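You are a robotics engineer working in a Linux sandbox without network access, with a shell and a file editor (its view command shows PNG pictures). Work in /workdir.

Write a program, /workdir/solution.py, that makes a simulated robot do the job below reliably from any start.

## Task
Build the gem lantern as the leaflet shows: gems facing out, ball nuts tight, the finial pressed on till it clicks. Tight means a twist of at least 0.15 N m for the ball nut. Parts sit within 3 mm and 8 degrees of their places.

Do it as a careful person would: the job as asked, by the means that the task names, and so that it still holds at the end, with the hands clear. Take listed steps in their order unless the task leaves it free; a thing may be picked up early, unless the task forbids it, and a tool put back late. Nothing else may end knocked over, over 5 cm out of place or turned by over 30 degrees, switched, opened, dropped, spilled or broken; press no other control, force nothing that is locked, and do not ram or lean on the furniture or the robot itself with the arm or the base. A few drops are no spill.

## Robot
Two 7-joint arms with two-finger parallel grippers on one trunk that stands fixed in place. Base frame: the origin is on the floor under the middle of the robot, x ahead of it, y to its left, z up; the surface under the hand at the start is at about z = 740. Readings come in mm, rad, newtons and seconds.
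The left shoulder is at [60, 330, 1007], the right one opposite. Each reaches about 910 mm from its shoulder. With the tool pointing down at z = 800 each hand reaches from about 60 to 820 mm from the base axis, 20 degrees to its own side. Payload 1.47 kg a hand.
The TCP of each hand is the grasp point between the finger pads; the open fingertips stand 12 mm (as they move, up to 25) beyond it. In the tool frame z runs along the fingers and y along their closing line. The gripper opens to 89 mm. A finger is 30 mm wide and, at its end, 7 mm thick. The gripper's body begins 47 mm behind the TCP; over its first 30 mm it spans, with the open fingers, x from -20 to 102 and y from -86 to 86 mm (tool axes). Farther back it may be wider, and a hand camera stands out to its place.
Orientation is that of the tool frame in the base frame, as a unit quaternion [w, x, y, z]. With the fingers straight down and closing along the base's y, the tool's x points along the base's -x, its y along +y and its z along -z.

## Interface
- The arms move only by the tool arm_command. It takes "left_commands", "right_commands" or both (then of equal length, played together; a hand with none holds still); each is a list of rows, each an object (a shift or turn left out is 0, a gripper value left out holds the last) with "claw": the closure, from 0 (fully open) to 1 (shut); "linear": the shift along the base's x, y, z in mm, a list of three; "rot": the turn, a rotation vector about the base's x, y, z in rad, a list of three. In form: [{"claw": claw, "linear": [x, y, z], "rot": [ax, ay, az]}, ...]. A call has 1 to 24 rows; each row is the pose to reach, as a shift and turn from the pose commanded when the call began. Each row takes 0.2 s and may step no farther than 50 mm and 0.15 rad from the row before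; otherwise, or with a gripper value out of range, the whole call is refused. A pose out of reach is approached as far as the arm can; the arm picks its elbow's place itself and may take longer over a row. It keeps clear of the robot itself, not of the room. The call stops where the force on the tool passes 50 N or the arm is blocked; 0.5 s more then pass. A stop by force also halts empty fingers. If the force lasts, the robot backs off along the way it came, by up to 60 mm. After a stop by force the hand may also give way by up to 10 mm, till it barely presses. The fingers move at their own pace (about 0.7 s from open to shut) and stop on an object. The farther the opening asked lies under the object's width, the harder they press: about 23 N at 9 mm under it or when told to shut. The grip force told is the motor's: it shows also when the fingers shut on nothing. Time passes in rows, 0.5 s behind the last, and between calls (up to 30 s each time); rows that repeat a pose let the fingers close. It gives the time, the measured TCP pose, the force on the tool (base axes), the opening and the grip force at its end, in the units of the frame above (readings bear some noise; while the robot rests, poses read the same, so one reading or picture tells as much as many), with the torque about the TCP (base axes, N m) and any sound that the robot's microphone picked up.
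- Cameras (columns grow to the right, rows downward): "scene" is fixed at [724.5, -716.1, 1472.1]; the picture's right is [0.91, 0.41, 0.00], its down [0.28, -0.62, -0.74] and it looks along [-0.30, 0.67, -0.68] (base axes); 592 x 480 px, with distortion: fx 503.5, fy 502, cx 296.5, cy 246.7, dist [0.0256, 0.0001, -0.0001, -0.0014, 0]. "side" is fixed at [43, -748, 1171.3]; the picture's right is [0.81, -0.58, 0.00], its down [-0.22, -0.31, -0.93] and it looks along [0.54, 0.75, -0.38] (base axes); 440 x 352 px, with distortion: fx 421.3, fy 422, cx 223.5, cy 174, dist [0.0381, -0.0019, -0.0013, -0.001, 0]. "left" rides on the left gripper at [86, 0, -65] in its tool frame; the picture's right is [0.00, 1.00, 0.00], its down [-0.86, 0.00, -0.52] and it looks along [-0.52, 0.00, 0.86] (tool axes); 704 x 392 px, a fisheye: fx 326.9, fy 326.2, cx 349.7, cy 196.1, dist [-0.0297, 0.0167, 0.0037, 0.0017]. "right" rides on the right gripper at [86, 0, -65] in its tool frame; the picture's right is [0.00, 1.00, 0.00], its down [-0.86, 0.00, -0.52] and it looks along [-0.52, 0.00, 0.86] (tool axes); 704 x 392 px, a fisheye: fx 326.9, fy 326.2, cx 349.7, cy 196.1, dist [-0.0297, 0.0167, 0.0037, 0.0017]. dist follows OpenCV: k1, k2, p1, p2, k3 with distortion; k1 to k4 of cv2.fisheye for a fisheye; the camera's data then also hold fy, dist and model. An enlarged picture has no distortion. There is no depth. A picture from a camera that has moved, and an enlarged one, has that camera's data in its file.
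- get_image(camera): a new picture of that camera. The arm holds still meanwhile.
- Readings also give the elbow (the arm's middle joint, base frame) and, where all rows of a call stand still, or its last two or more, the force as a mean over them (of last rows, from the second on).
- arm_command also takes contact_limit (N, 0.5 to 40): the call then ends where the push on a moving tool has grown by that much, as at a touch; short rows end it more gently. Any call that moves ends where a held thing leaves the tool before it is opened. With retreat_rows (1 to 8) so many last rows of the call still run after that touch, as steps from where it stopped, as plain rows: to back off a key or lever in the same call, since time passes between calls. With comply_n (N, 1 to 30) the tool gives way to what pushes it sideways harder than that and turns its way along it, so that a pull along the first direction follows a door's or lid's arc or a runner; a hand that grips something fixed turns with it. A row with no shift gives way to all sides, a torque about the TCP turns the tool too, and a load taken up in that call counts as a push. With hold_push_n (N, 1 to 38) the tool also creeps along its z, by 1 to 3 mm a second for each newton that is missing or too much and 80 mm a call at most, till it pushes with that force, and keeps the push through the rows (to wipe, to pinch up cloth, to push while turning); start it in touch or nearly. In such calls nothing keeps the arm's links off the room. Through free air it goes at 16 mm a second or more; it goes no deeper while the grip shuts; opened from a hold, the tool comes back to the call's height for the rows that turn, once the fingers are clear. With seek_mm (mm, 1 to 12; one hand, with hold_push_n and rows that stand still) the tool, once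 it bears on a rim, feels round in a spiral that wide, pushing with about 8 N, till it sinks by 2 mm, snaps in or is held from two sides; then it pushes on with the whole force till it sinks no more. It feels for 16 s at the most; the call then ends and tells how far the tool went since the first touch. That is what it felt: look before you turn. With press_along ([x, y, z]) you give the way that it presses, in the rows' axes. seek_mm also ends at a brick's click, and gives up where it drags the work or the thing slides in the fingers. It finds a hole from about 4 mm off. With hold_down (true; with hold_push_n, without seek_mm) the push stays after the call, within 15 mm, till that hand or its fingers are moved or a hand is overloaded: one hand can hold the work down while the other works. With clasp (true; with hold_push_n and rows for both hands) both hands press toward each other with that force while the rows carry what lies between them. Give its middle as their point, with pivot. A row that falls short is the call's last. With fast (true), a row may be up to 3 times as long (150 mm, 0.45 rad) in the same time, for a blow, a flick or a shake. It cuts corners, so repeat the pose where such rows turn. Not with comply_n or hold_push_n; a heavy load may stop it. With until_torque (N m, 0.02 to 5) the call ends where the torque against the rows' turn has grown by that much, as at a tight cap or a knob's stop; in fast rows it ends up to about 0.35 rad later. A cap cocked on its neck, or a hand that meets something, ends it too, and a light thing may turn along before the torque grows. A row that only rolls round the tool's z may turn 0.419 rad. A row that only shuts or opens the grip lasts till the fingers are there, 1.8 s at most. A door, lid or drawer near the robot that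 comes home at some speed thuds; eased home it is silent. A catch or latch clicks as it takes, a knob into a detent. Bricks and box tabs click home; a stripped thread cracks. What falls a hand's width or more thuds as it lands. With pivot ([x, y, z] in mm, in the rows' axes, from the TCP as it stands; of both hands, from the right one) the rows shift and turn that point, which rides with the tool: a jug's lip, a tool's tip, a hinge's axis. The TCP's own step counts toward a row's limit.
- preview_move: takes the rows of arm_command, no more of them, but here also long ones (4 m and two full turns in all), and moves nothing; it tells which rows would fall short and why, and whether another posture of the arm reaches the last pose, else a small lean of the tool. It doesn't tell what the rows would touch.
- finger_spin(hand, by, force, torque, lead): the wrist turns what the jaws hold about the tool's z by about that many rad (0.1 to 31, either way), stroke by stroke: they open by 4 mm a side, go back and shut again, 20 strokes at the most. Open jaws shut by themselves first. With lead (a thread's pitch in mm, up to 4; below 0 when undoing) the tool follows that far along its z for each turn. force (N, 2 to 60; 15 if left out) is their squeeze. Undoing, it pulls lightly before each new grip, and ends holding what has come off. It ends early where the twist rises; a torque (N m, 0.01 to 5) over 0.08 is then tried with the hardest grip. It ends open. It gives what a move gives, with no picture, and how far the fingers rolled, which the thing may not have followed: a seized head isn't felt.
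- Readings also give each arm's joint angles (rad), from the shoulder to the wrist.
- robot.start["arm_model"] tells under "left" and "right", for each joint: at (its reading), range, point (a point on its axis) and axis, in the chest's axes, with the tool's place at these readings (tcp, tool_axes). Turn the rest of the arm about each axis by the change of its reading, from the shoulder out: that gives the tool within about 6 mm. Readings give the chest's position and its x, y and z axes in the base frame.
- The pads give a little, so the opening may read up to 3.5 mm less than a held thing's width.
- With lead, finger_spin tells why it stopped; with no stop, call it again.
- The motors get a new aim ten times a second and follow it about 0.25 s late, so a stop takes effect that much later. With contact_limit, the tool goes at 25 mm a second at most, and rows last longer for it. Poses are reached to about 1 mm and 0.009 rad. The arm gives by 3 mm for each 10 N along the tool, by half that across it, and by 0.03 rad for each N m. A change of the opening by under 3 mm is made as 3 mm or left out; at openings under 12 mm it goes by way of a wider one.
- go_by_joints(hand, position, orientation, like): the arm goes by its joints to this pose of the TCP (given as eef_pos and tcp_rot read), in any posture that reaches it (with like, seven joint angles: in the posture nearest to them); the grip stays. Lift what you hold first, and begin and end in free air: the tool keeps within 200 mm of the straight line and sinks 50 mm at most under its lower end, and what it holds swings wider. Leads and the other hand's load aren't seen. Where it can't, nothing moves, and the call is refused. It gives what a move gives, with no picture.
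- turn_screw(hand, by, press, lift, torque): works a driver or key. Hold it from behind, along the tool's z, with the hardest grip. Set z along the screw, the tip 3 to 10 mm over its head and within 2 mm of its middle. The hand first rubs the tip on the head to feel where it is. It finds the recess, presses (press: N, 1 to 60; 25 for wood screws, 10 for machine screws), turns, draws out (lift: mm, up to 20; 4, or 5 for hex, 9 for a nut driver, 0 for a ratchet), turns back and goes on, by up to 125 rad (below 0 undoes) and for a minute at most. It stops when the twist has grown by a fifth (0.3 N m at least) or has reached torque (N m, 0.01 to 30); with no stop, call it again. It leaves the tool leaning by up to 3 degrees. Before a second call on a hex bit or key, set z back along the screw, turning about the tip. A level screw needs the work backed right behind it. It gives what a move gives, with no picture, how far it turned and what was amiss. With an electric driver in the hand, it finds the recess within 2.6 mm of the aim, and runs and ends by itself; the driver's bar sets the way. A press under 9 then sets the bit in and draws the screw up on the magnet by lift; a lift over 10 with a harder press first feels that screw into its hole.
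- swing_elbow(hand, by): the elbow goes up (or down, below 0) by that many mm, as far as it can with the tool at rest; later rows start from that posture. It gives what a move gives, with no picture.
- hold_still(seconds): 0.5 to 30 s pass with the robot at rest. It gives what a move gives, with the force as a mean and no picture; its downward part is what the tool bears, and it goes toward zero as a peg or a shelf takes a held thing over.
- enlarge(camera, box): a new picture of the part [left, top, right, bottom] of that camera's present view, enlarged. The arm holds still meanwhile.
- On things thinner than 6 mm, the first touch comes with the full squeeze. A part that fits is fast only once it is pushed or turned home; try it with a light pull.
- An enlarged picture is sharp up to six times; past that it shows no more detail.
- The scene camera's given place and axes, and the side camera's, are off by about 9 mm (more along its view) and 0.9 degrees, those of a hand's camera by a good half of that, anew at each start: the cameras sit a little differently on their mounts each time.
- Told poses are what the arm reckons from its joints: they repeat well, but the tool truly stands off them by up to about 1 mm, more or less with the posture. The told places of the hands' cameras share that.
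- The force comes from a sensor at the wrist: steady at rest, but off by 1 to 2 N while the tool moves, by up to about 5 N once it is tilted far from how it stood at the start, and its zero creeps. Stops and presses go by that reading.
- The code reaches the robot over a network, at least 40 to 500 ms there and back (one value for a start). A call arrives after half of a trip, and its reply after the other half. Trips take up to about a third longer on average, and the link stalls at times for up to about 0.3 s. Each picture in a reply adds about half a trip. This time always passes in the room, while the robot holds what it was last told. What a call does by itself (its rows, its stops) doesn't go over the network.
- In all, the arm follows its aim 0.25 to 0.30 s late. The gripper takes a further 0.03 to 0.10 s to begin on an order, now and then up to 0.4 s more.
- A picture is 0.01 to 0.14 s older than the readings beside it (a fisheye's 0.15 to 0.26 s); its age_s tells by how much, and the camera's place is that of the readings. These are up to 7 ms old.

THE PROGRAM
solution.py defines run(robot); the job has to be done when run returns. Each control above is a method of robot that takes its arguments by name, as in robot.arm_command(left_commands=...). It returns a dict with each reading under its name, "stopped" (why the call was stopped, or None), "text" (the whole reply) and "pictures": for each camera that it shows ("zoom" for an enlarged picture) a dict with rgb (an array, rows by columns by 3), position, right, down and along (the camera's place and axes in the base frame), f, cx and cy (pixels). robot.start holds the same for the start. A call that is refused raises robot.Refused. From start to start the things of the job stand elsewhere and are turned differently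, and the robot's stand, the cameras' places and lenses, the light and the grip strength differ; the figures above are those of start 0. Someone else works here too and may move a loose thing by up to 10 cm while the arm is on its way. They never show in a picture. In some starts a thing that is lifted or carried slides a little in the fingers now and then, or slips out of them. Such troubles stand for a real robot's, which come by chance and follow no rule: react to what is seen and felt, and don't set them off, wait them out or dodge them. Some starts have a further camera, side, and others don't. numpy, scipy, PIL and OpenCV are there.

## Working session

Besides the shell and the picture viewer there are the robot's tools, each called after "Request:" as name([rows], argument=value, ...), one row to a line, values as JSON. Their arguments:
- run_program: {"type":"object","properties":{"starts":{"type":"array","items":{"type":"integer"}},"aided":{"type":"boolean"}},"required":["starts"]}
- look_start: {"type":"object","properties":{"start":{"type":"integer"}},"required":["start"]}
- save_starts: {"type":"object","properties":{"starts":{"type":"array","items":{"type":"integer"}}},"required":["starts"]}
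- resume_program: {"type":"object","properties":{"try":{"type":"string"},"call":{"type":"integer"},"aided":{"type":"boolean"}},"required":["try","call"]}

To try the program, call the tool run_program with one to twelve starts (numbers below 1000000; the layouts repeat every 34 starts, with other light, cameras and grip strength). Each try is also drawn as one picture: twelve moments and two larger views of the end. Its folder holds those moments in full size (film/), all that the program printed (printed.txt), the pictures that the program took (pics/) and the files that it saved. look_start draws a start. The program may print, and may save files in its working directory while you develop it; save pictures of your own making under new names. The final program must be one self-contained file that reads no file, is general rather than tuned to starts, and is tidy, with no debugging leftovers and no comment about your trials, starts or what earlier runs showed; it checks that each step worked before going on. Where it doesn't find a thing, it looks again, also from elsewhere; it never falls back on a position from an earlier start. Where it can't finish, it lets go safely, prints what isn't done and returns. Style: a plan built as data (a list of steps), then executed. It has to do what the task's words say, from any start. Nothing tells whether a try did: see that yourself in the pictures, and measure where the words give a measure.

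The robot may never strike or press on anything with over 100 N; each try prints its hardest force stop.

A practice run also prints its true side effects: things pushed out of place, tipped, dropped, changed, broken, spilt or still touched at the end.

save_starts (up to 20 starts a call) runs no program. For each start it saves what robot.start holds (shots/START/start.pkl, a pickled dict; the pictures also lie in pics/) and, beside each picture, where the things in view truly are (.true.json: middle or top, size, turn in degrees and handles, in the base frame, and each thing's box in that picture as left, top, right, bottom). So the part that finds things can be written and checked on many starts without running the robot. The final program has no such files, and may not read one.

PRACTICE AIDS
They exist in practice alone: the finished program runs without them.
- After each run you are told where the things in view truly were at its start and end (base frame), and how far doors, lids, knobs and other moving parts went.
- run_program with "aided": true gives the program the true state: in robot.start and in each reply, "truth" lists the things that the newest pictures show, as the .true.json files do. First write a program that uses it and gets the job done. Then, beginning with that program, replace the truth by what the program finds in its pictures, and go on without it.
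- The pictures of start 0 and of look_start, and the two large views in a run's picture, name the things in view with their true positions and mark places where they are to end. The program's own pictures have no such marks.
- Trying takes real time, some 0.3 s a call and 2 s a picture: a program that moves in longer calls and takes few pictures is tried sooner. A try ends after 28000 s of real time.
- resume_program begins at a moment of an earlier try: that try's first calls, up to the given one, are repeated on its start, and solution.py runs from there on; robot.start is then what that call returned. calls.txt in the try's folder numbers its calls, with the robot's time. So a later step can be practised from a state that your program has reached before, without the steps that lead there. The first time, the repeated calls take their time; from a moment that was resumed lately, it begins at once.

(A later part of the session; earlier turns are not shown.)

View /workdir/tmp/o.png

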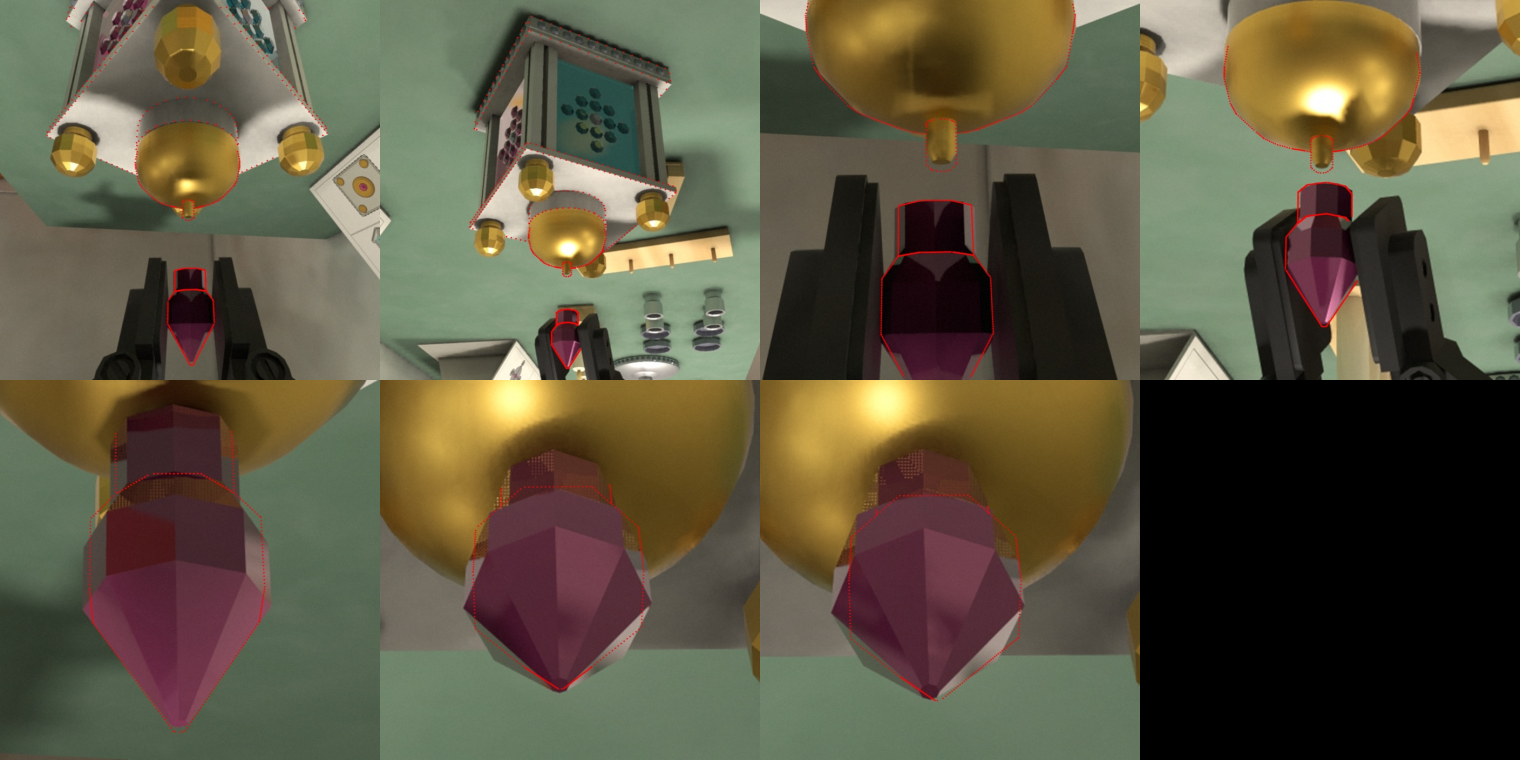

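```bash
cd /workdir; ls; wc -l src/*.py; cat mk.sh; ls runs | tail -12
```

```text
calls.py
dbg.py
fake.py
mk.sh
mont.py
nt.sh
pics
replay.py
res.py
runs
shots
solution.py
src
st.py
start0
tmp
tr.py
  311 src/a_geom.py
  107 src/b_parts.py
  224 src/c_hand.py
  227 src/d_scene.py
   58 src/devlib.py
   37 src/e1.py
   32 src/e2.py
   24 src/e3.py
   22 src/e4.py
   10 src/e5.py
   14 src/e6.py
   12 src/e7.py
   12 src/e8.py
  160 src/e_grasp.py
  466 src/f_build.py
   47 src/g_plan.py
   14 src/y_note.py
   43 src/z_rec.py
 1820 total
#!/bin/bash
cd /workdir; cat src/{a_geom,b_parts,c_hand,d_scene,e_grasp,f_build,g_plan,y_note,z_rec}.py > solution.py; python3 -c "compile(open('solution.py').read(),'s','exec')"
016_start5
017_start14
017_start5
018_start5
019_start5
020_start102
020_start104
020_start109
020_start114
020_start120
020_start131
021_start131
```

```bash
cd /workdir; cat src/a_geom.py src/b_parts.py
```

```text
"""Builds the gem lantern with two arms, by fitting models of its parts to pictures."""
import functools
import itertools
from dataclasses import dataclass, field

import cv2
import numpy as np
from scipy import ndimage
from scipy.spatial import ConvexHull, cKDTree
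from scipy.spatial.transform import Rotation


# ---------------------------------------------------------------- frames (mm, degrees)

def shift(x=0.0, y=0.0, z=0.0):
    frame = np.eye(4)
    frame[:3, 3] = x, y, z
    return frame


def turn(x=0.0, y=0.0, z=0.0):
    frame = np.eye(4)
    frame[:3, :3] = cv2.Rodrigues(np.radians([float(x), float(y), float(z)]))[0]
    return frame


def nudge(v):
    return shift(*v[:3]) @ turn(*v[3:6])


def inverse(frame):
    return np.linalg.inv(frame)


def apply(frame, points):
    return np.asarray(points, float) @ frame[:3, :3].T + frame[:3, 3]


def wrap(angle, period=360.0):
    return (angle + period / 2) % period - period / 2


def heading(v):
    return float(np.degrees(np.arctan2(v[1], v[0])))


def unit(degrees):
    return np.array([np.cos(np.radians(degrees)), np.sin(np.radians(degrees)), 0.0])


def norm(v):
    return np.linalg.norm(v, axis=-1)


def lean(frame):
    """The angle between a frame's z and the vertical."""
    return float(np.degrees(np.arccos(np.clip(frame[2, 2], -1, 1))))


# ---------------------------------------------------------------- shapes

class Convex:
    """A convex solid: its planes, and its edges with the two faces that meet at each."""

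    def __init__(self, points, creases=True):
        points = np.asarray(points, float)
        hull = ConvexHull(points)
        self.corners = points[hull.vertices]
        self.planes = np.unique(np.round(hull.equations, 5), axis=0)
        ends, faces = [], []
        for i, neighbours in enumerate(hull.neighbors):
            for k, j in enumerate(neighbours):
                if j > i and hull.equations[i, :3] @ hull.equations[j, :3] < 0.99999:
                    ends.append(points[np.delete(hull.simplices[i], k)])
                    faces.append(hull.equations[[i, j]])
        self.ends, self.faces = np.array(ends), np.array(faces)
        self.sharp = creases & (np.sum(self.faces[:, 0, :3] * self.faces[:, 1, :3], 1) < 0.5)

    def edges(self, eye):
        front = self.faces[..., :3] @ eye + self.faces[..., 3] > 0
        return self.ends[(front[:, 0] != front[:, 1]) | (front[:, 0] & self.sharp)]

    def hides(self, points, eye, grow):
        height = points @ self.planes[:, :3].T + self.planes[:, 3] - grow
        slope = (eye - points) @ self.planes[:, :3].T
        at = -height / np.where(np.abs(slope) < 1e-9, 1e-9, slope)
        enter = np.where(slope < 0, at, 0).max(1)
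        return np.maximum(enter, 0) < np.where(slope >= 0, at, 1).min(1)


class Shape:
    """Convex solids, with wires for further lines on them such as the rims of holes."""

    def __init__(self, solids, wires=()):
        self.solids = list(solids)
        self.wires = [np.stack([w, np.roll(w, 1, 0)], 1) for w in wires]
        self.corners = np.vstack([s.corners for s in self.solids])
        self.middle = (self.corners.min(0) + self.corners.max(0)) / 2
        self.radius = norm(self.corners - self.middle).max()

    def hides(self, points, eye, grow=-0.05):
        hidden = np.zeros(len(points), bool)
        rays = points - eye
        near = norm(np.cross(rays, self.middle - eye)) < (self.radius + 1) * norm(rays)
        if near.any():
            hidden[near] = np.any([solid.hides(points[near], eye, grow) for solid in self.solids], 0)
        return hidden

    def outline(self, eye, count=400):
        """Evenly spread points on the lines that show from the eye, and the lines' directions."""
        ends = np.vstack([s.edges(eye) for s in self.solids] + self.wires)
        length = norm(ends[:, 1] - ends[:, 0])
        total = np.cumsum(length)
        at = (np.arange(count) + 0.5) * total[-1] / count
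        k = np.searchsorted(total, at)
        along = (ends[k, 1] - ends[k, 0]) / length[k, None]
        points = ends[k, 1] - along * (total[k] - at)[:, None]
        shown = ~self.hides(points, eye)
        return points[shown], along[shown]

    def skin(self):
        """Points all over the solids' surfaces."""
        points = []
        for solid in self.solids:
            axes = [np.linspace(a, b, int((b - a) / 6) + 2) for a, b in zip(solid.corners.min(0), solid.corners.max(0))]
            grid = np.stack(np.meshgrid(*axes), -1).reshape(-1, 3)
            depth = (grid @ solid.planes[:, :3].T + solid.planes[:, 3]).max(1)
            points += [grid[(depth > -5) & (depth < 0.01)], solid.corners]
            points += [np.linspace(a, b, int(norm(b - a) / 5) + 2) for a, b in solid.ends if norm(b - a) > 8]
        return np.vstack(points)


def circle(radius, z, x=0.0, y=0.0, sides=24, phase=0.0):
    a = np.radians(phase + np.arange(sides) * 360 / sides)
    return np.column_stack([x + radius * np.cos(a), y + radius * np.sin(a), np.full(sides, z, float)])


def square(half, z, x=0.0, y=0.0):
    return circle(half * 2 ** 0.5, z, x, y, 4, 45)


def block(xs, ys, zs, creases=True):
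    return Convex(list(itertools.product(xs, ys, zs)), creases)


def lathe(profile, x=0.0, y=0.0, sides=24, phase=0.0, creases=True):
    return Convex(np.vstack([circle(r, z, x, y, sides, phase) for r, z in profile]), creases)


# ---------------------------------------------------------------- pictures

class View:
    """A picture without distortion, and the frame of its camera."""

    def __init__(self, picture, frame, table):
        self.rgb = np.ascontiguousarray(picture["rgb"])
        self.f, self.centre = picture["f"], np.array([picture["cx"], picture["cy"]]) - 0.5
        self.frame = frame
        self.size = np.array(self.rgb.shape[1::-1])
        logs = np.log(cv2.GaussianBlur(self.rgb.astype(np.float32), (0, 0), 1) + 6)
        self.chroma = logs[..., [0, 2]] - logs[..., [1]]
        self.table = table
        self.cover = []
        self.tensors = {}

    def pixels(self, points):
        """Where points, given in the camera's frame, lie in the picture."""
        return self.centre + self.f * points[..., :2] / np.maximum(points[..., 2:], 1e-3)

    def project(self, points):
        return self.pixels(apply(inverse(self.frame), points))

    def inside(self, pixels, margin=0.0):
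        return np.all((pixels >= margin) & (pixels <= self.size - 1 - margin), -1)

    def hues(self, points):
        """The colours at a grid of points, against the table's; not a number outside the picture."""
        at = self.project(points).astype(np.float32)
        return cv2.remap(self.chroma, at[..., 0], at[..., 1], cv2.INTER_LINEAR, borderValue=[np.nan] * 2) - self.table

    def shows(self, points, cover=()):
        shown = self.inside(self.project(points), 5)
        for shape, frame in [*self.cover, *cover]:
            shown &= ~shape.hides(apply(inverse(frame), points), apply(inverse(frame), self.frame[:3, 3]))
        return shown

    def contrast(self, pixels, normals, blur, shade):
        """The step of colour across the normals; shade weighs the step of brightness."""
        if (blur, shade) not in self.tensors:
            smooth = cv2.GaussianBlur(self.rgb.astype(np.float32), (0, 0), blur) + 6
            level = cv2.GaussianBlur(smooth, (0, 0), 2 * blur + 2)
            slopes = []
            for dx, dy in ((1, 0), (0, 1)):
                slope = cv2.Sobel(smooth, cv2.CV_32F, dx, dy, scale=(blur + 1) * 2.5 / 8) / level
                slopes.append(slope - (1 - shade) * slope.mean(2, keepdims=True))
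            gx, gy = slopes
            self.tensors[blur, shade] = np.dstack([(gx * gx).sum(2), (gx * gy).sum(2), (gy * gy).sum(2)])
        at = pixels.astype(np.float32)
        t = cv2.remap(self.tensors[blur, shade], at[..., 0], at[..., 1], cv2.INTER_LINEAR)
        nx, ny = normals[..., 0], normals[..., 1]
        across = t[..., 0] * nx * nx + 2 * t[..., 1] * nx * ny + t[..., 2] * ny * ny
        along = t[..., 0] + t[..., 2] - across
        return np.sqrt(np.maximum(across - 2 * along, 0))


@dataclass
class Sighting:
    """A shape in a view. Parameters give its frame (place) and, if it is fitted too, the camera's."""
    view: View
    shape: Shape
    place: callable
    cover: list = field(default_factory=list)
    camera: callable = None
    shade: float = 0.25
    count: int = 400

    def to_camera(self, x):
        return inverse(self.camera(x) if self.camera else self.view.frame) @ self.place(x)

    def sample(self, x):
        """The outline's points that nothing covers, their pixels, normals and pixels per mm."""
        frame = self.to_camera(x)
        eye = inverse(frame)[:3, 3]
        points, along = self.shape.outline(eye, self.count)
        for shape, where in self.view.cover + self.cover:
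            into = inverse(where) @ self.place(x)
            shown = ~shape.hides(apply(into, points), apply(into, eye), 0.8)
            points, along = points[shown], along[shown]
        seen = apply(frame, points)
        pixels = self.view.pixels(seen)
        tangent = self.view.pixels(apply(frame, points + 0.1 * along)) - pixels
        scale = self.view.f / np.maximum(seen[:, 2], 1)
        keep = self.view.inside(pixels, 5) & (norm(tangent) > 0.015 * scale)
        normals = np.column_stack([tangent[:, 1], -tangent[:, 0]])[keep] / norm(tangent[keep])[:, None]
        return points[keep], pixels[keep], normals, scale[keep]

    def strength(self, x):
        """The typical step of colour along the outline."""
        _, pixels, normals, _ = self.sample(x)
        line = pixels[:, None] + np.arange(-2, 3)[:, None] * normals[:, None]
        return np.median(self.view.contrast(line, normals[:, None], 1.2, self.shade).max(1)) if len(line) else 0.0

    def slopes(self, x, points, which):
        """How the points' pixels move with some of the parameters."""
        here = self.view.pixels(apply(self.to_camera(x), points))
        return np.stack([(self.view.pixels(apply(self.to_camera(x + step), points)) - here) / 0.01
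                         for step in 0.01 * np.eye(len(x))[which]], -1)


def search(sightings, x, *ranges):
    """The parameters that put most of the outlines on steps of colour, on a grid around x.

    Each range is (parameter, span, step); the first two have to be shifts.
    """
    which = [k for k, _, _ in ranges]
    axes = [np.arange(-round(span / step), round(span / step) + 1) * step for _, span, step in ranges]
    near, units = np.array(list(itertools.product(*axes[:2]))), np.eye(len(x))[which]
    best = (-1.0, x)
    for rest in itertools.product(*axes[2:]):
        centre = x + np.array(rest) @ units[2:]
        score, count = np.zeros(len(near)), 1
        for sighting in sightings:
            points, pixels, normals, scale = (a[::2] for a in sighting.sample(centre))
            if len(points):
                shifted = pixels + np.einsum("pij,hj->hpi", sighting.slopes(centre, points, which[:2]), near)
                blur = float(np.clip(round(0.5 * ranges[0][2] * scale.mean()), 1, 6))
                step = sighting.view.contrast(shifted, normals, blur, sighting.shade)
                score += (step / (step + 0.12)).sum(1)
                count += len(points)
        if score.max() / count > best[0]:
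            best = (score.max() / count, centre + near[score.argmax()] @ units[:2])
    return best[1]


def fit(sightings, x, spread, reaches=(1.6, 1.0, 0.6, 0.4, 0.4)):
    """Draws the outlines onto the nearest steps of colour; also tells the share that found one.

    spread tells how far each parameter may be off; 0 holds it fixed.
    """
    x, spread = np.array(x, float), np.array(spread, float)
    prior, share, free = x.copy(), 0.0, np.nonzero(spread)[0]
    for reach in reaches:
        normal = np.diag(spread[free] ** -2)
        pull = normal @ (prior - x)[free]
        met, count = 0, 0
        for sighting in sightings:
            points, pixels, normals, scale = sighting.sample(x)
            if not len(points):
                continue
            width = max(reach * scale.mean(), 2.0)
            offsets = np.linspace(-1.5, 1.5, 2 * int(2 * width) + 3) * width
            line = pixels[:, None] + offsets[:, None] * normals[:, None]
            step = sighting.view.contrast(line, normals[:, None], 1.2, sighting.shade)
            left, mid, right = step[:, :-2], step[:, 1:-1], step[:, 2:]
            worth = (mid > left) * (mid >= right) * mid / (mid + 0.15) * np.exp(-0.5 * (offsets[1:-1] / width) ** 2)
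            k = worth.argmax(1)
            a, b, c = (m[np.arange(len(k)), k] for m in (left, mid, right))
            miss = offsets[k + 1] + (offsets[1] - offsets[0]) * 0.5 * (c - a) / np.maximum(2 * b - a - c, 1e-6)
            found = (worth.max(1) > 0) & (b > 0.035)
            miss = np.where(found, miss, 0)
            weight = found * b / (b + 0.1) / (1 + (2 * miss / width) ** 2) / (0.5 * scale) ** 2
            rows = np.einsum("pi,pij->pj", normals, sighting.slopes(x, points, free))
            normal += rows.T @ (rows * weight[:, None])
            pull += rows.T @ (weight * miss)
            met += np.sum(found & (np.abs(miss) < np.maximum(0.45 * scale, 1.2)))
            count += len(points)
        x[free] += np.linalg.solve(normal, pull)
        share = met / max(count, 30)
    return x, share



# ---------------------------------------------------------------- parts

TABLE = 740.0
RODS = [(44, 44), (-44, 44), (-44, -44), (44, -44)]
HUES = {"table": (0, 0), "white": (0.2, 0.07), "gold": (0.35, -0.58), "wood": (0.34, -0.17),
        "pink": (0.8, 0.48), "teal": (-0.35, 0.12)}


@dataclass(eq=False)
class Kind:
    """A sort of part. Its frame stands at the middle of its foot."""
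    name: str
    shape: Shape
    hues: tuple
    period: float = 0.0             # the turn about its z that makes it look the same; 0 if round
    rests: tuple = (np.eye(4),)     # how it may stand or lie on the table
    shade: float = 0.25


@dataclass(eq=False)
class Thing:
    kind: Kind
    frame: np.ndarray
    on: "Thing" = None              # the rack or the base that carries it
    lost: bool = False              # then the frame is only where it was last
    hue: str = None

    @property
    def known(self):
        return not self.lost and (self.on is None or self.on.known)

    @property
    def middle(self):
        return apply(self.frame, self.kind.shape.middle)

    @property
    def corners(self):
        return apply(self.frame, self.kind.shape.corners)


def lying(height, middle):
    return shift(z=height) @ turn(y=90) @ shift(z=-middle)


def post_shape():
    levels = ((0, 2, 9), (98.1, 2, 9), (100, 3.2, 8.2))
    bars = [Convex([(a * u, b * v, z) for z, *sides in levels for u in sides for v in sides])
            for a in (-1, 1) for b in (-1, 1)]
    return Shape([*bars, lathe([(5, 0), (5, 100)], sides=12)], [circle(3.2, 100, sides=12)])


def pane_shape():
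    """The gems stand on the pane's +y face."""
    gem = apply(turn(x=-90), np.vstack([circle(5.1, 1.5, sides=8), circle(3, 4.5, sides=8)]))
    gems = [Convex(gem + [11.3 * i, 0, 47.5 + 12.3 * k], creases=False)
            for i in range(-2, 3) for k in range(-2, 3) if abs(i) + abs(k) <= 2]
    return Shape([block([-38.3, 38.3], [-1.5, 1.5], [0, 95]), *gems])


BASE = Kind("base", Shape(
    [block([-61, 61], [-61, 61], [2.5, 18])]
    + [lathe([(2.3, 18), (2.3, 127.4), (1.5, 128.3)], x, y, 12, creases=False) for x, y in RODS],
    [square(9.5, 18, x, y) for x, y in RODS] + [circle(23.4, 23), circle(25.7, 23)]), ("white",), 90, shade=0.5)
TOP = Kind("top", Shape(
    [block([-57, 57], [-57, 57], [0, 5]), lathe([(28.1, 5), (28.1, 19)])],
    [circle(3.3, 5, x, y, 12) for x, y in RODS] + [circle(23.9, 19)]), ("white",), 90, shade=0.5)
HOLDER = Kind("holder", Shape([lathe([(22, 0), (22, 32)])], [circle(19.3, 32)]), ("gold",))
CANDLE = Kind("candle", Shape(
    [lathe([(18, 0), (18, 56), (16, 58)]), lathe([(2, 58), (4.5, 65), (0.7, 77)], sides=12)]), ("white",), shade=0.5)
POST = Kind("post", post_shape(), ("white",), 90, shade=0.8)
PANE = Kind("pane", pane_shape(), ("pink", "teal"), 360)
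GEMS = Shape(PANE.shape.solids[1:])
NUT = Kind("nut", Shape(
    [lathe([(7.3, 0), (7.3, 4)], sides=12),
     lathe([(7.3, 4), (11.5, 7.5), (11.5, 18), (8.3, 22.5), (3, 25)], sides=12)]), ("gold",), 30)
DOME = Kind("dome", Shape(
    [lathe([(23.3, 0), (23.3, 6)]), lathe([(27, 6), (28, 14.5), (26, 22.5), (20, 29), (11, 33.5), (3, 35)]),
     lathe([(3, 35), (3, 43), (2, 44)], sides=12)]), ("gold",))
FINIAL = Kind("finial", Shape(
    [lathe([(7.3, 0), (7.3, 9)], sides=8, phase=22.5),
     lathe([(7.3, 9), (10.3, 13), (10.3, 22), (0.7, 37)], sides=8, phase=22.5)]), ("pink",), 45, (lying(9.5, 17),))
POST_RACK = Kind("post rack", Shape([block([-30, 30], [-100, 100], [0, 12])]), ("wood",), 180)
PANE_RACK = Kind("pane rack", Shape([block([-45.5, 45.5], [-91.2, 91.2], [0, 18])]), ("wood", "pink", "teal"), 180)
LEAFLET = Kind("leaflet", Shape([Convex([(x + 0.577 * z, y, z + 5.6) for x in (0, 2) for y in (-210, 210)
                                         for z in (0, 264)])]), ("white",), 360, shade=0.5)
RACKED = {POST_RACK: (POST, [shift(0, y, 12) for y in (-78, -26, 26, 78)]),
          PANE_RACK: (PANE, [shift(0, y, 6) for y in (-72, -24, 24, 72)])}
STOCK = [LEAFLET, POST_RACK, PANE_RACK, TOP, BASE, DOME, HOLDER, CANDLE, FINIAL, NUT, NUT, NUT, NUT]


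@dataclass
class Grip:
    """Where the pads take a part, how far down the fingers may reach, and the way they close."""
    height: float
    floor: float
    width: float
    ways: tuple = tuple(range(0, 360, 15))
    off_middle: float = 0.0


SQUARELY = (0, 90, 180, 270)
GRIPS = {BASE: [Grip(21.5, 19.5, 51.4, SQUARELY)], TOP: [Grip(13, 6.5, 56.2)], HOLDER: [Grip(19, 8, 44)],
         CANDLE: [Grip(43, 31.5, 36)], POST: [Grip(74, 62, 18, SQUARELY)],
         PANE: [Grip(66, 54, 6, (90, 270), 1.5)], NUT: [Grip(13, 3, 22.4)], DOME: [Grip(15, 8, 56)],
         FINIAL: [Grip(17.5, 9, 19, tuple(range(0, 360, 45)))]}
```

```bash
cd /workdir; cat src/c_hand.py
```

```text
# ---------------------------------------------------------------- hands

DOWN = turn(y=180)
CAMERA = shift(86.27, 0, -64.38) @ turn(y=-31.14) @ turn(z=90)
FULL_OPENING = 88.8


class Trouble(Exception):
    """A step did not go as it should."""


def tool_frame(position, yaw, pitch=0.0):
    """At yaw 0 the camera is on the robot's side; pitch raises the camera."""
    return shift(*position) @ turn(z=yaw) @ turn(y=pitch) @ DOWN


def fingertip(opening):
    """How far the fingertips stand beyond the TCP."""
    return float(np.sqrt(55 ** 2 - (opening / 2 - 9.035) ** 2) - 30.04)


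def fingers(opening):
    tip, solids = fingertip(opening), []
    for side in (-1, 1):
        for half, inner, outer, end in ((14.5, 0.1, 2.5, tip - 1.15), (15.25, 1.9, 7.5, tip), (8.4, 5, 13.9, tip - 12)):
            rim = ((half, tip - 36), (half, end - 1), (half - 1, end))
            solids.append(Convex([(way * x, side * (opening / 2 + y), z)
                                  for way in (-1, 1) for x, z in rim for y in (inner, outer)], creases=False))
    return Shape(solids)


@functools.cache
def jaws(opening):
    """The fingers with their knuckles and the housing: what the hand's own camera sees of it."""
    tip, half = fingertip(opening), opening / 2
    knuckle = ((half + 2, -36), (half + 16, -40), (half + 53, -64), (half + 50, -85), (half / 2, -75))
    return Shape([
        *fingers(opening).solids,
        *(Convex([(x, side * y, tip + z) for x in (-14, 14) for y, z in knuckle]) for side in (-1, 1)),
        Convex([(way * x, y, z) for way in (-1, 1) for y in (-52, 52) for x, z in ((26, -46), (38, -150))])])


@functools.cache
def gripper(opening):
    """The whole hand, with its wrist and camera."""
    return Shape([
        *jaws(opening).solids, lathe([(42, -150), (50, -280)], sides=12), block([-57, -33], [-16, 16], [-118, -80]),
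        Convex([(x, y, z) for y in (-13, 13) for x, z in ((35, -126), (35, -112), (75, -77), (97, -64), (110, -84))])])


class Hand:
    """One arm, with its gripper and camera."""

    def __init__(self, robot, name, readings):
        self.robot, self.name, self.readings = robot, name, readings
        model = readings["arm_model"][name]
        self.shoulder = np.add(readings["chest position"], model["point"][1])
        self.side = np.sign(self.shoulder[1])
        self.roll_sense = -np.sign(np.dot(model["axis"][6], model["tool_axes"][2]))
        self.lens = readings["pictures"][name]
        self.mount = np.eye(4)
        self.calibrated, self.grasp, self.heard = False, None, ""
        self.table = np.zeros(2, np.float32)

    def call(self, control, **arguments):
        try:
            reply = getattr(self.robot, control)(**arguments)
        except self.robot.Refused as refusal:
            raise Trouble(f"{control} was refused: {refusal}") from refusal
        self.readings.update(reply)
        self.heard += reply["text"].partition("heard:")[2]
        if self.slipped:
            raise Trouble(f"the {self.grasp.thing.kind.name} slipped out of the fingers")
        return reply

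    def command(self, rows, **options):
        return self.call("arm_command", **{self.name + "_commands": rows}, **options)

    @property
    def pose(self):
        frame = shift(*self.readings[self.name + "_eef_pos"])
        frame[:3, :3] = Rotation.from_quat(np.roll(self.readings[self.name + "_tcp_rot"], -1)).as_matrix()
        return frame

    @property
    def opening(self):
        return self.readings[self.name + "_gripper_width"]

    @property
    def force(self):
        return np.array(self.readings[self.name + "_ft_force"])

    @property
    def joints(self):
        return self.readings[self.name + "_joint angles"]

    @property
    def slipped(self):
        return bool(self.grasp) and self.opening < self.grasp.width - 5

    def winding(self, frame, near=180.0):
        """The tool's yaw from the arm's heading. The wrist cannot turn through 0 or 360."""
        swing = self.swing(frame)
        yaw = heading(-(turn(*-swing) @ frame)[:3, 0])
        return near + wrap(yaw - heading(frame[:3, 3] - self.shoulder) - near)

    @staticmethod
    def swing(frame):
        axis = np.cross([0, 0, -1], frame[:3, 2])[:2]
        return axis / max(norm(axis), 1e-9) * (180 - lean(frame))

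    def reach_left(self, frame):
        """How far the arm is from being stretched or folded up with the tool at this frame."""
        arm = apply(inverse(frame), self.shoulder) + [0, 0, 247]
        span = np.hypot(norm(arm[:2]) - 76, arm[2])
        return min(648 - span, span - 150)

    def raised(self, frame, by):
        """The frame raised by that much, or as far as the arm reaches."""
        rises = [rise for rise in np.arange(by, 0, -4) if self.reach_left(shift(z=rise) @ frame) > 6]
        return shift(z=max(rises, default=0)) @ frame

    def stations(self, goals):
        """The present pose and the goals as rows of position, swing and unwound yaw."""
        roll = 180 + self.roll_sense * np.degrees(self.joints[6])
        rows, near = [], roll
        for frame in [self.pose, *goals]:
            if not rows or norm(frame[:3, 0] - last[:3, 0]) > 0.3:
                winding = self.winding(frame, 180 if rows else roll)
            else:
                winding = self.winding(frame, near)
            rows.append([*frame[:3, 3], *self.swing(frame), winding + heading(frame[:3, 3] - self.shoulder)])
            last, near = frame, winding
        return np.array(rows)

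    def path(self, goals, step=46.0, since=0):
        """Frames 0.2 s apart that lead through the goals, easing in and out of each."""
        frames, stations = [], self.stations(goals)[since:]
        for a, b in zip(stations, stations[1:]):
            count = int(1.5 * max(norm(b[:3] - a[:3]) / step, norm(b[3:] - a[3:]) / 7.5)) + 1
            for t in np.arange(1, count + 1) / count:
                s = a + (b - a) * t * t * (3 - 2 * t)
                frames.append(shift(*s[:3]) @ turn(*s[3:5]) @ turn(z=s[5]) @ DOWN)
        return frames

    def rows(self, frames, origin):
        return [{"linear": (f[:3, 3] - origin[:3, 3]).tolist(),
                 "rot": Rotation.from_matrix(f[:3, :3] @ origin[:3, :3].T).as_rotvec().tolist()} for f in frames]

    def move(self, *goals, step=46.0):
        frames, origin = self.path(goals, step), self.pose
        for k in range(0, len(frames), 22):
            reply = self.command(self.rows(frames[k:k + 22], origin))
            origin = frames[k:k + 22][-1]
            miss = norm(self.pose[:3, 3] - origin[:3, 3]) + 200 * norm(self.pose[:3, 0] - origin[:3, 0])
            if reply["stopped"] or miss > 15:
                raise Trouble(f"the {self.name} arm stopped short: {reply['stopped'] or 'out of reach'}")

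    def feel(self, goal, limit, step):
        """Goes straight to a goal until the push has grown by limit; tells whether it did."""
        origin = self.pose
        way, swing = goal[:3, 3] - origin[:3, 3], Rotation.from_matrix(goal[:3, :3] @ origin[:3, :3].T).as_rotvec()
        count = int(max(norm(way), 100 * norm(swing)) / step) + 1
        for k in range(0, count, 24):
            rows = [{"linear": (way * i / count).tolist(), "rot": (swing * i / count).tolist()}
                    for i in range(1, min(24, count - k) + 1)]
            if self.command(rows, contact_limit=limit)["stopped"]:
                return True
        return False

    def raise_elbow(self):
        """An elbow that has sunk aside would go round the shoulder, till the first joint is at its stop."""
        if abs(self.joints[2]) > 0.45 and abs(self.joints[1]) > 0.15:
            before = self.joints, self.pose
            r = self.call("swing_elbow", hand=self.name, by=200)
            note(" elbow", self.name, np.array(before[0])[:3], np.array(self.joints)[:3], (self.pose - before[1])[:3, 3], r["stopped"])

    def open_to(self, opening):
        self.command([{"claw": float(np.clip(1 - opening / FULL_OPENING, 0, 1))}])

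    def settle(self):
        self.call("hold_still", seconds=0.5)

    def look(self, points):
        """An enlarged picture that takes in the points, as far as the camera sees them."""
        seen = apply(inverse(self.pose @ CAMERA @ self.mount), points)
        angle = np.arctan2(norm(seen[:, :2]), seen[:, 2])
        angle *= 1 + sum(k * angle ** (2 * i + 2) for i, k in enumerate(self.lens["dist"]))
        pixels = [self.lens["cx"], self.lens["cy"]] + seen[:, :2] * (self.lens["f"] * angle / norm(seen[:, :2]))[:, None]
        size = np.array(self.lens["rgb"].shape[1::-1])
        low = np.clip(pixels.min(0) - 6, [100, 0], size - [160, 60])
        high = np.clip(pixels.max(0) + 6, low + 60, size - [100, 0])
        picture = self.call("enlarge", camera=self.name, box=[*low.tolist(), *high.tolist()])["pictures"]["zoom"]
        told = shift(*picture["position"])
        told[:3, :3] = Rotation.from_matrix(np.column_stack([picture[k] for k in ("right", "down", "along")])).as_matrix()
        view = View(picture, told @ self.mount, self.table)
        view.tool = told @ inverse(CAMERA)
        view.cover = [(jaws(round(self.opening)), view.tool)]
        return view

    def calibrate(self):
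        """Finds how the camera sits on its mount, from pictures of the fingers; tells whether it did."""
        sightings = []
        for opening in (18, FULL_OPENING):
            self.open_to(opening)
            shape = fingers(self.opening)
            view = self.look(apply(self.pose, np.vstack([1.25 * shape.corners, [0, 0, 45]])))
            view.cover = []
            sightings.append(Sighting(view, shape, lambda x: np.eye(4), camera=lambda x: CAMERA @ nudge(x), shade=1))
        x = search(sightings, np.zeros(6), (0, 15, 1), (1, 15, 1), (2, 24, 2))
        x, share = fit(sightings, x, [4, 4, 4, 0.5, 0.5, 0.5], (2, 1.6, 1, 0.6, 0.4, 0.4, 0.3))
        if share > 0.62:
            self.mount, self.calibrated = nudge(x), True
        return self.calibrated

    def learn_table(self, views):
        """Takes the commonest green in these pictures as the table's colour in this camera."""
        green = np.vstack([view.chroma[::6, ::6].reshape(-1, 2) for view in views])
        green = green[(green[:, 0] < -0.07) & (green.sum(1) < -0.18)]
        for _ in range(3):
            green = green[norm(green - np.median(green, 0)) < 0.1]
        self.table[:] = np.median(green, 0)
```

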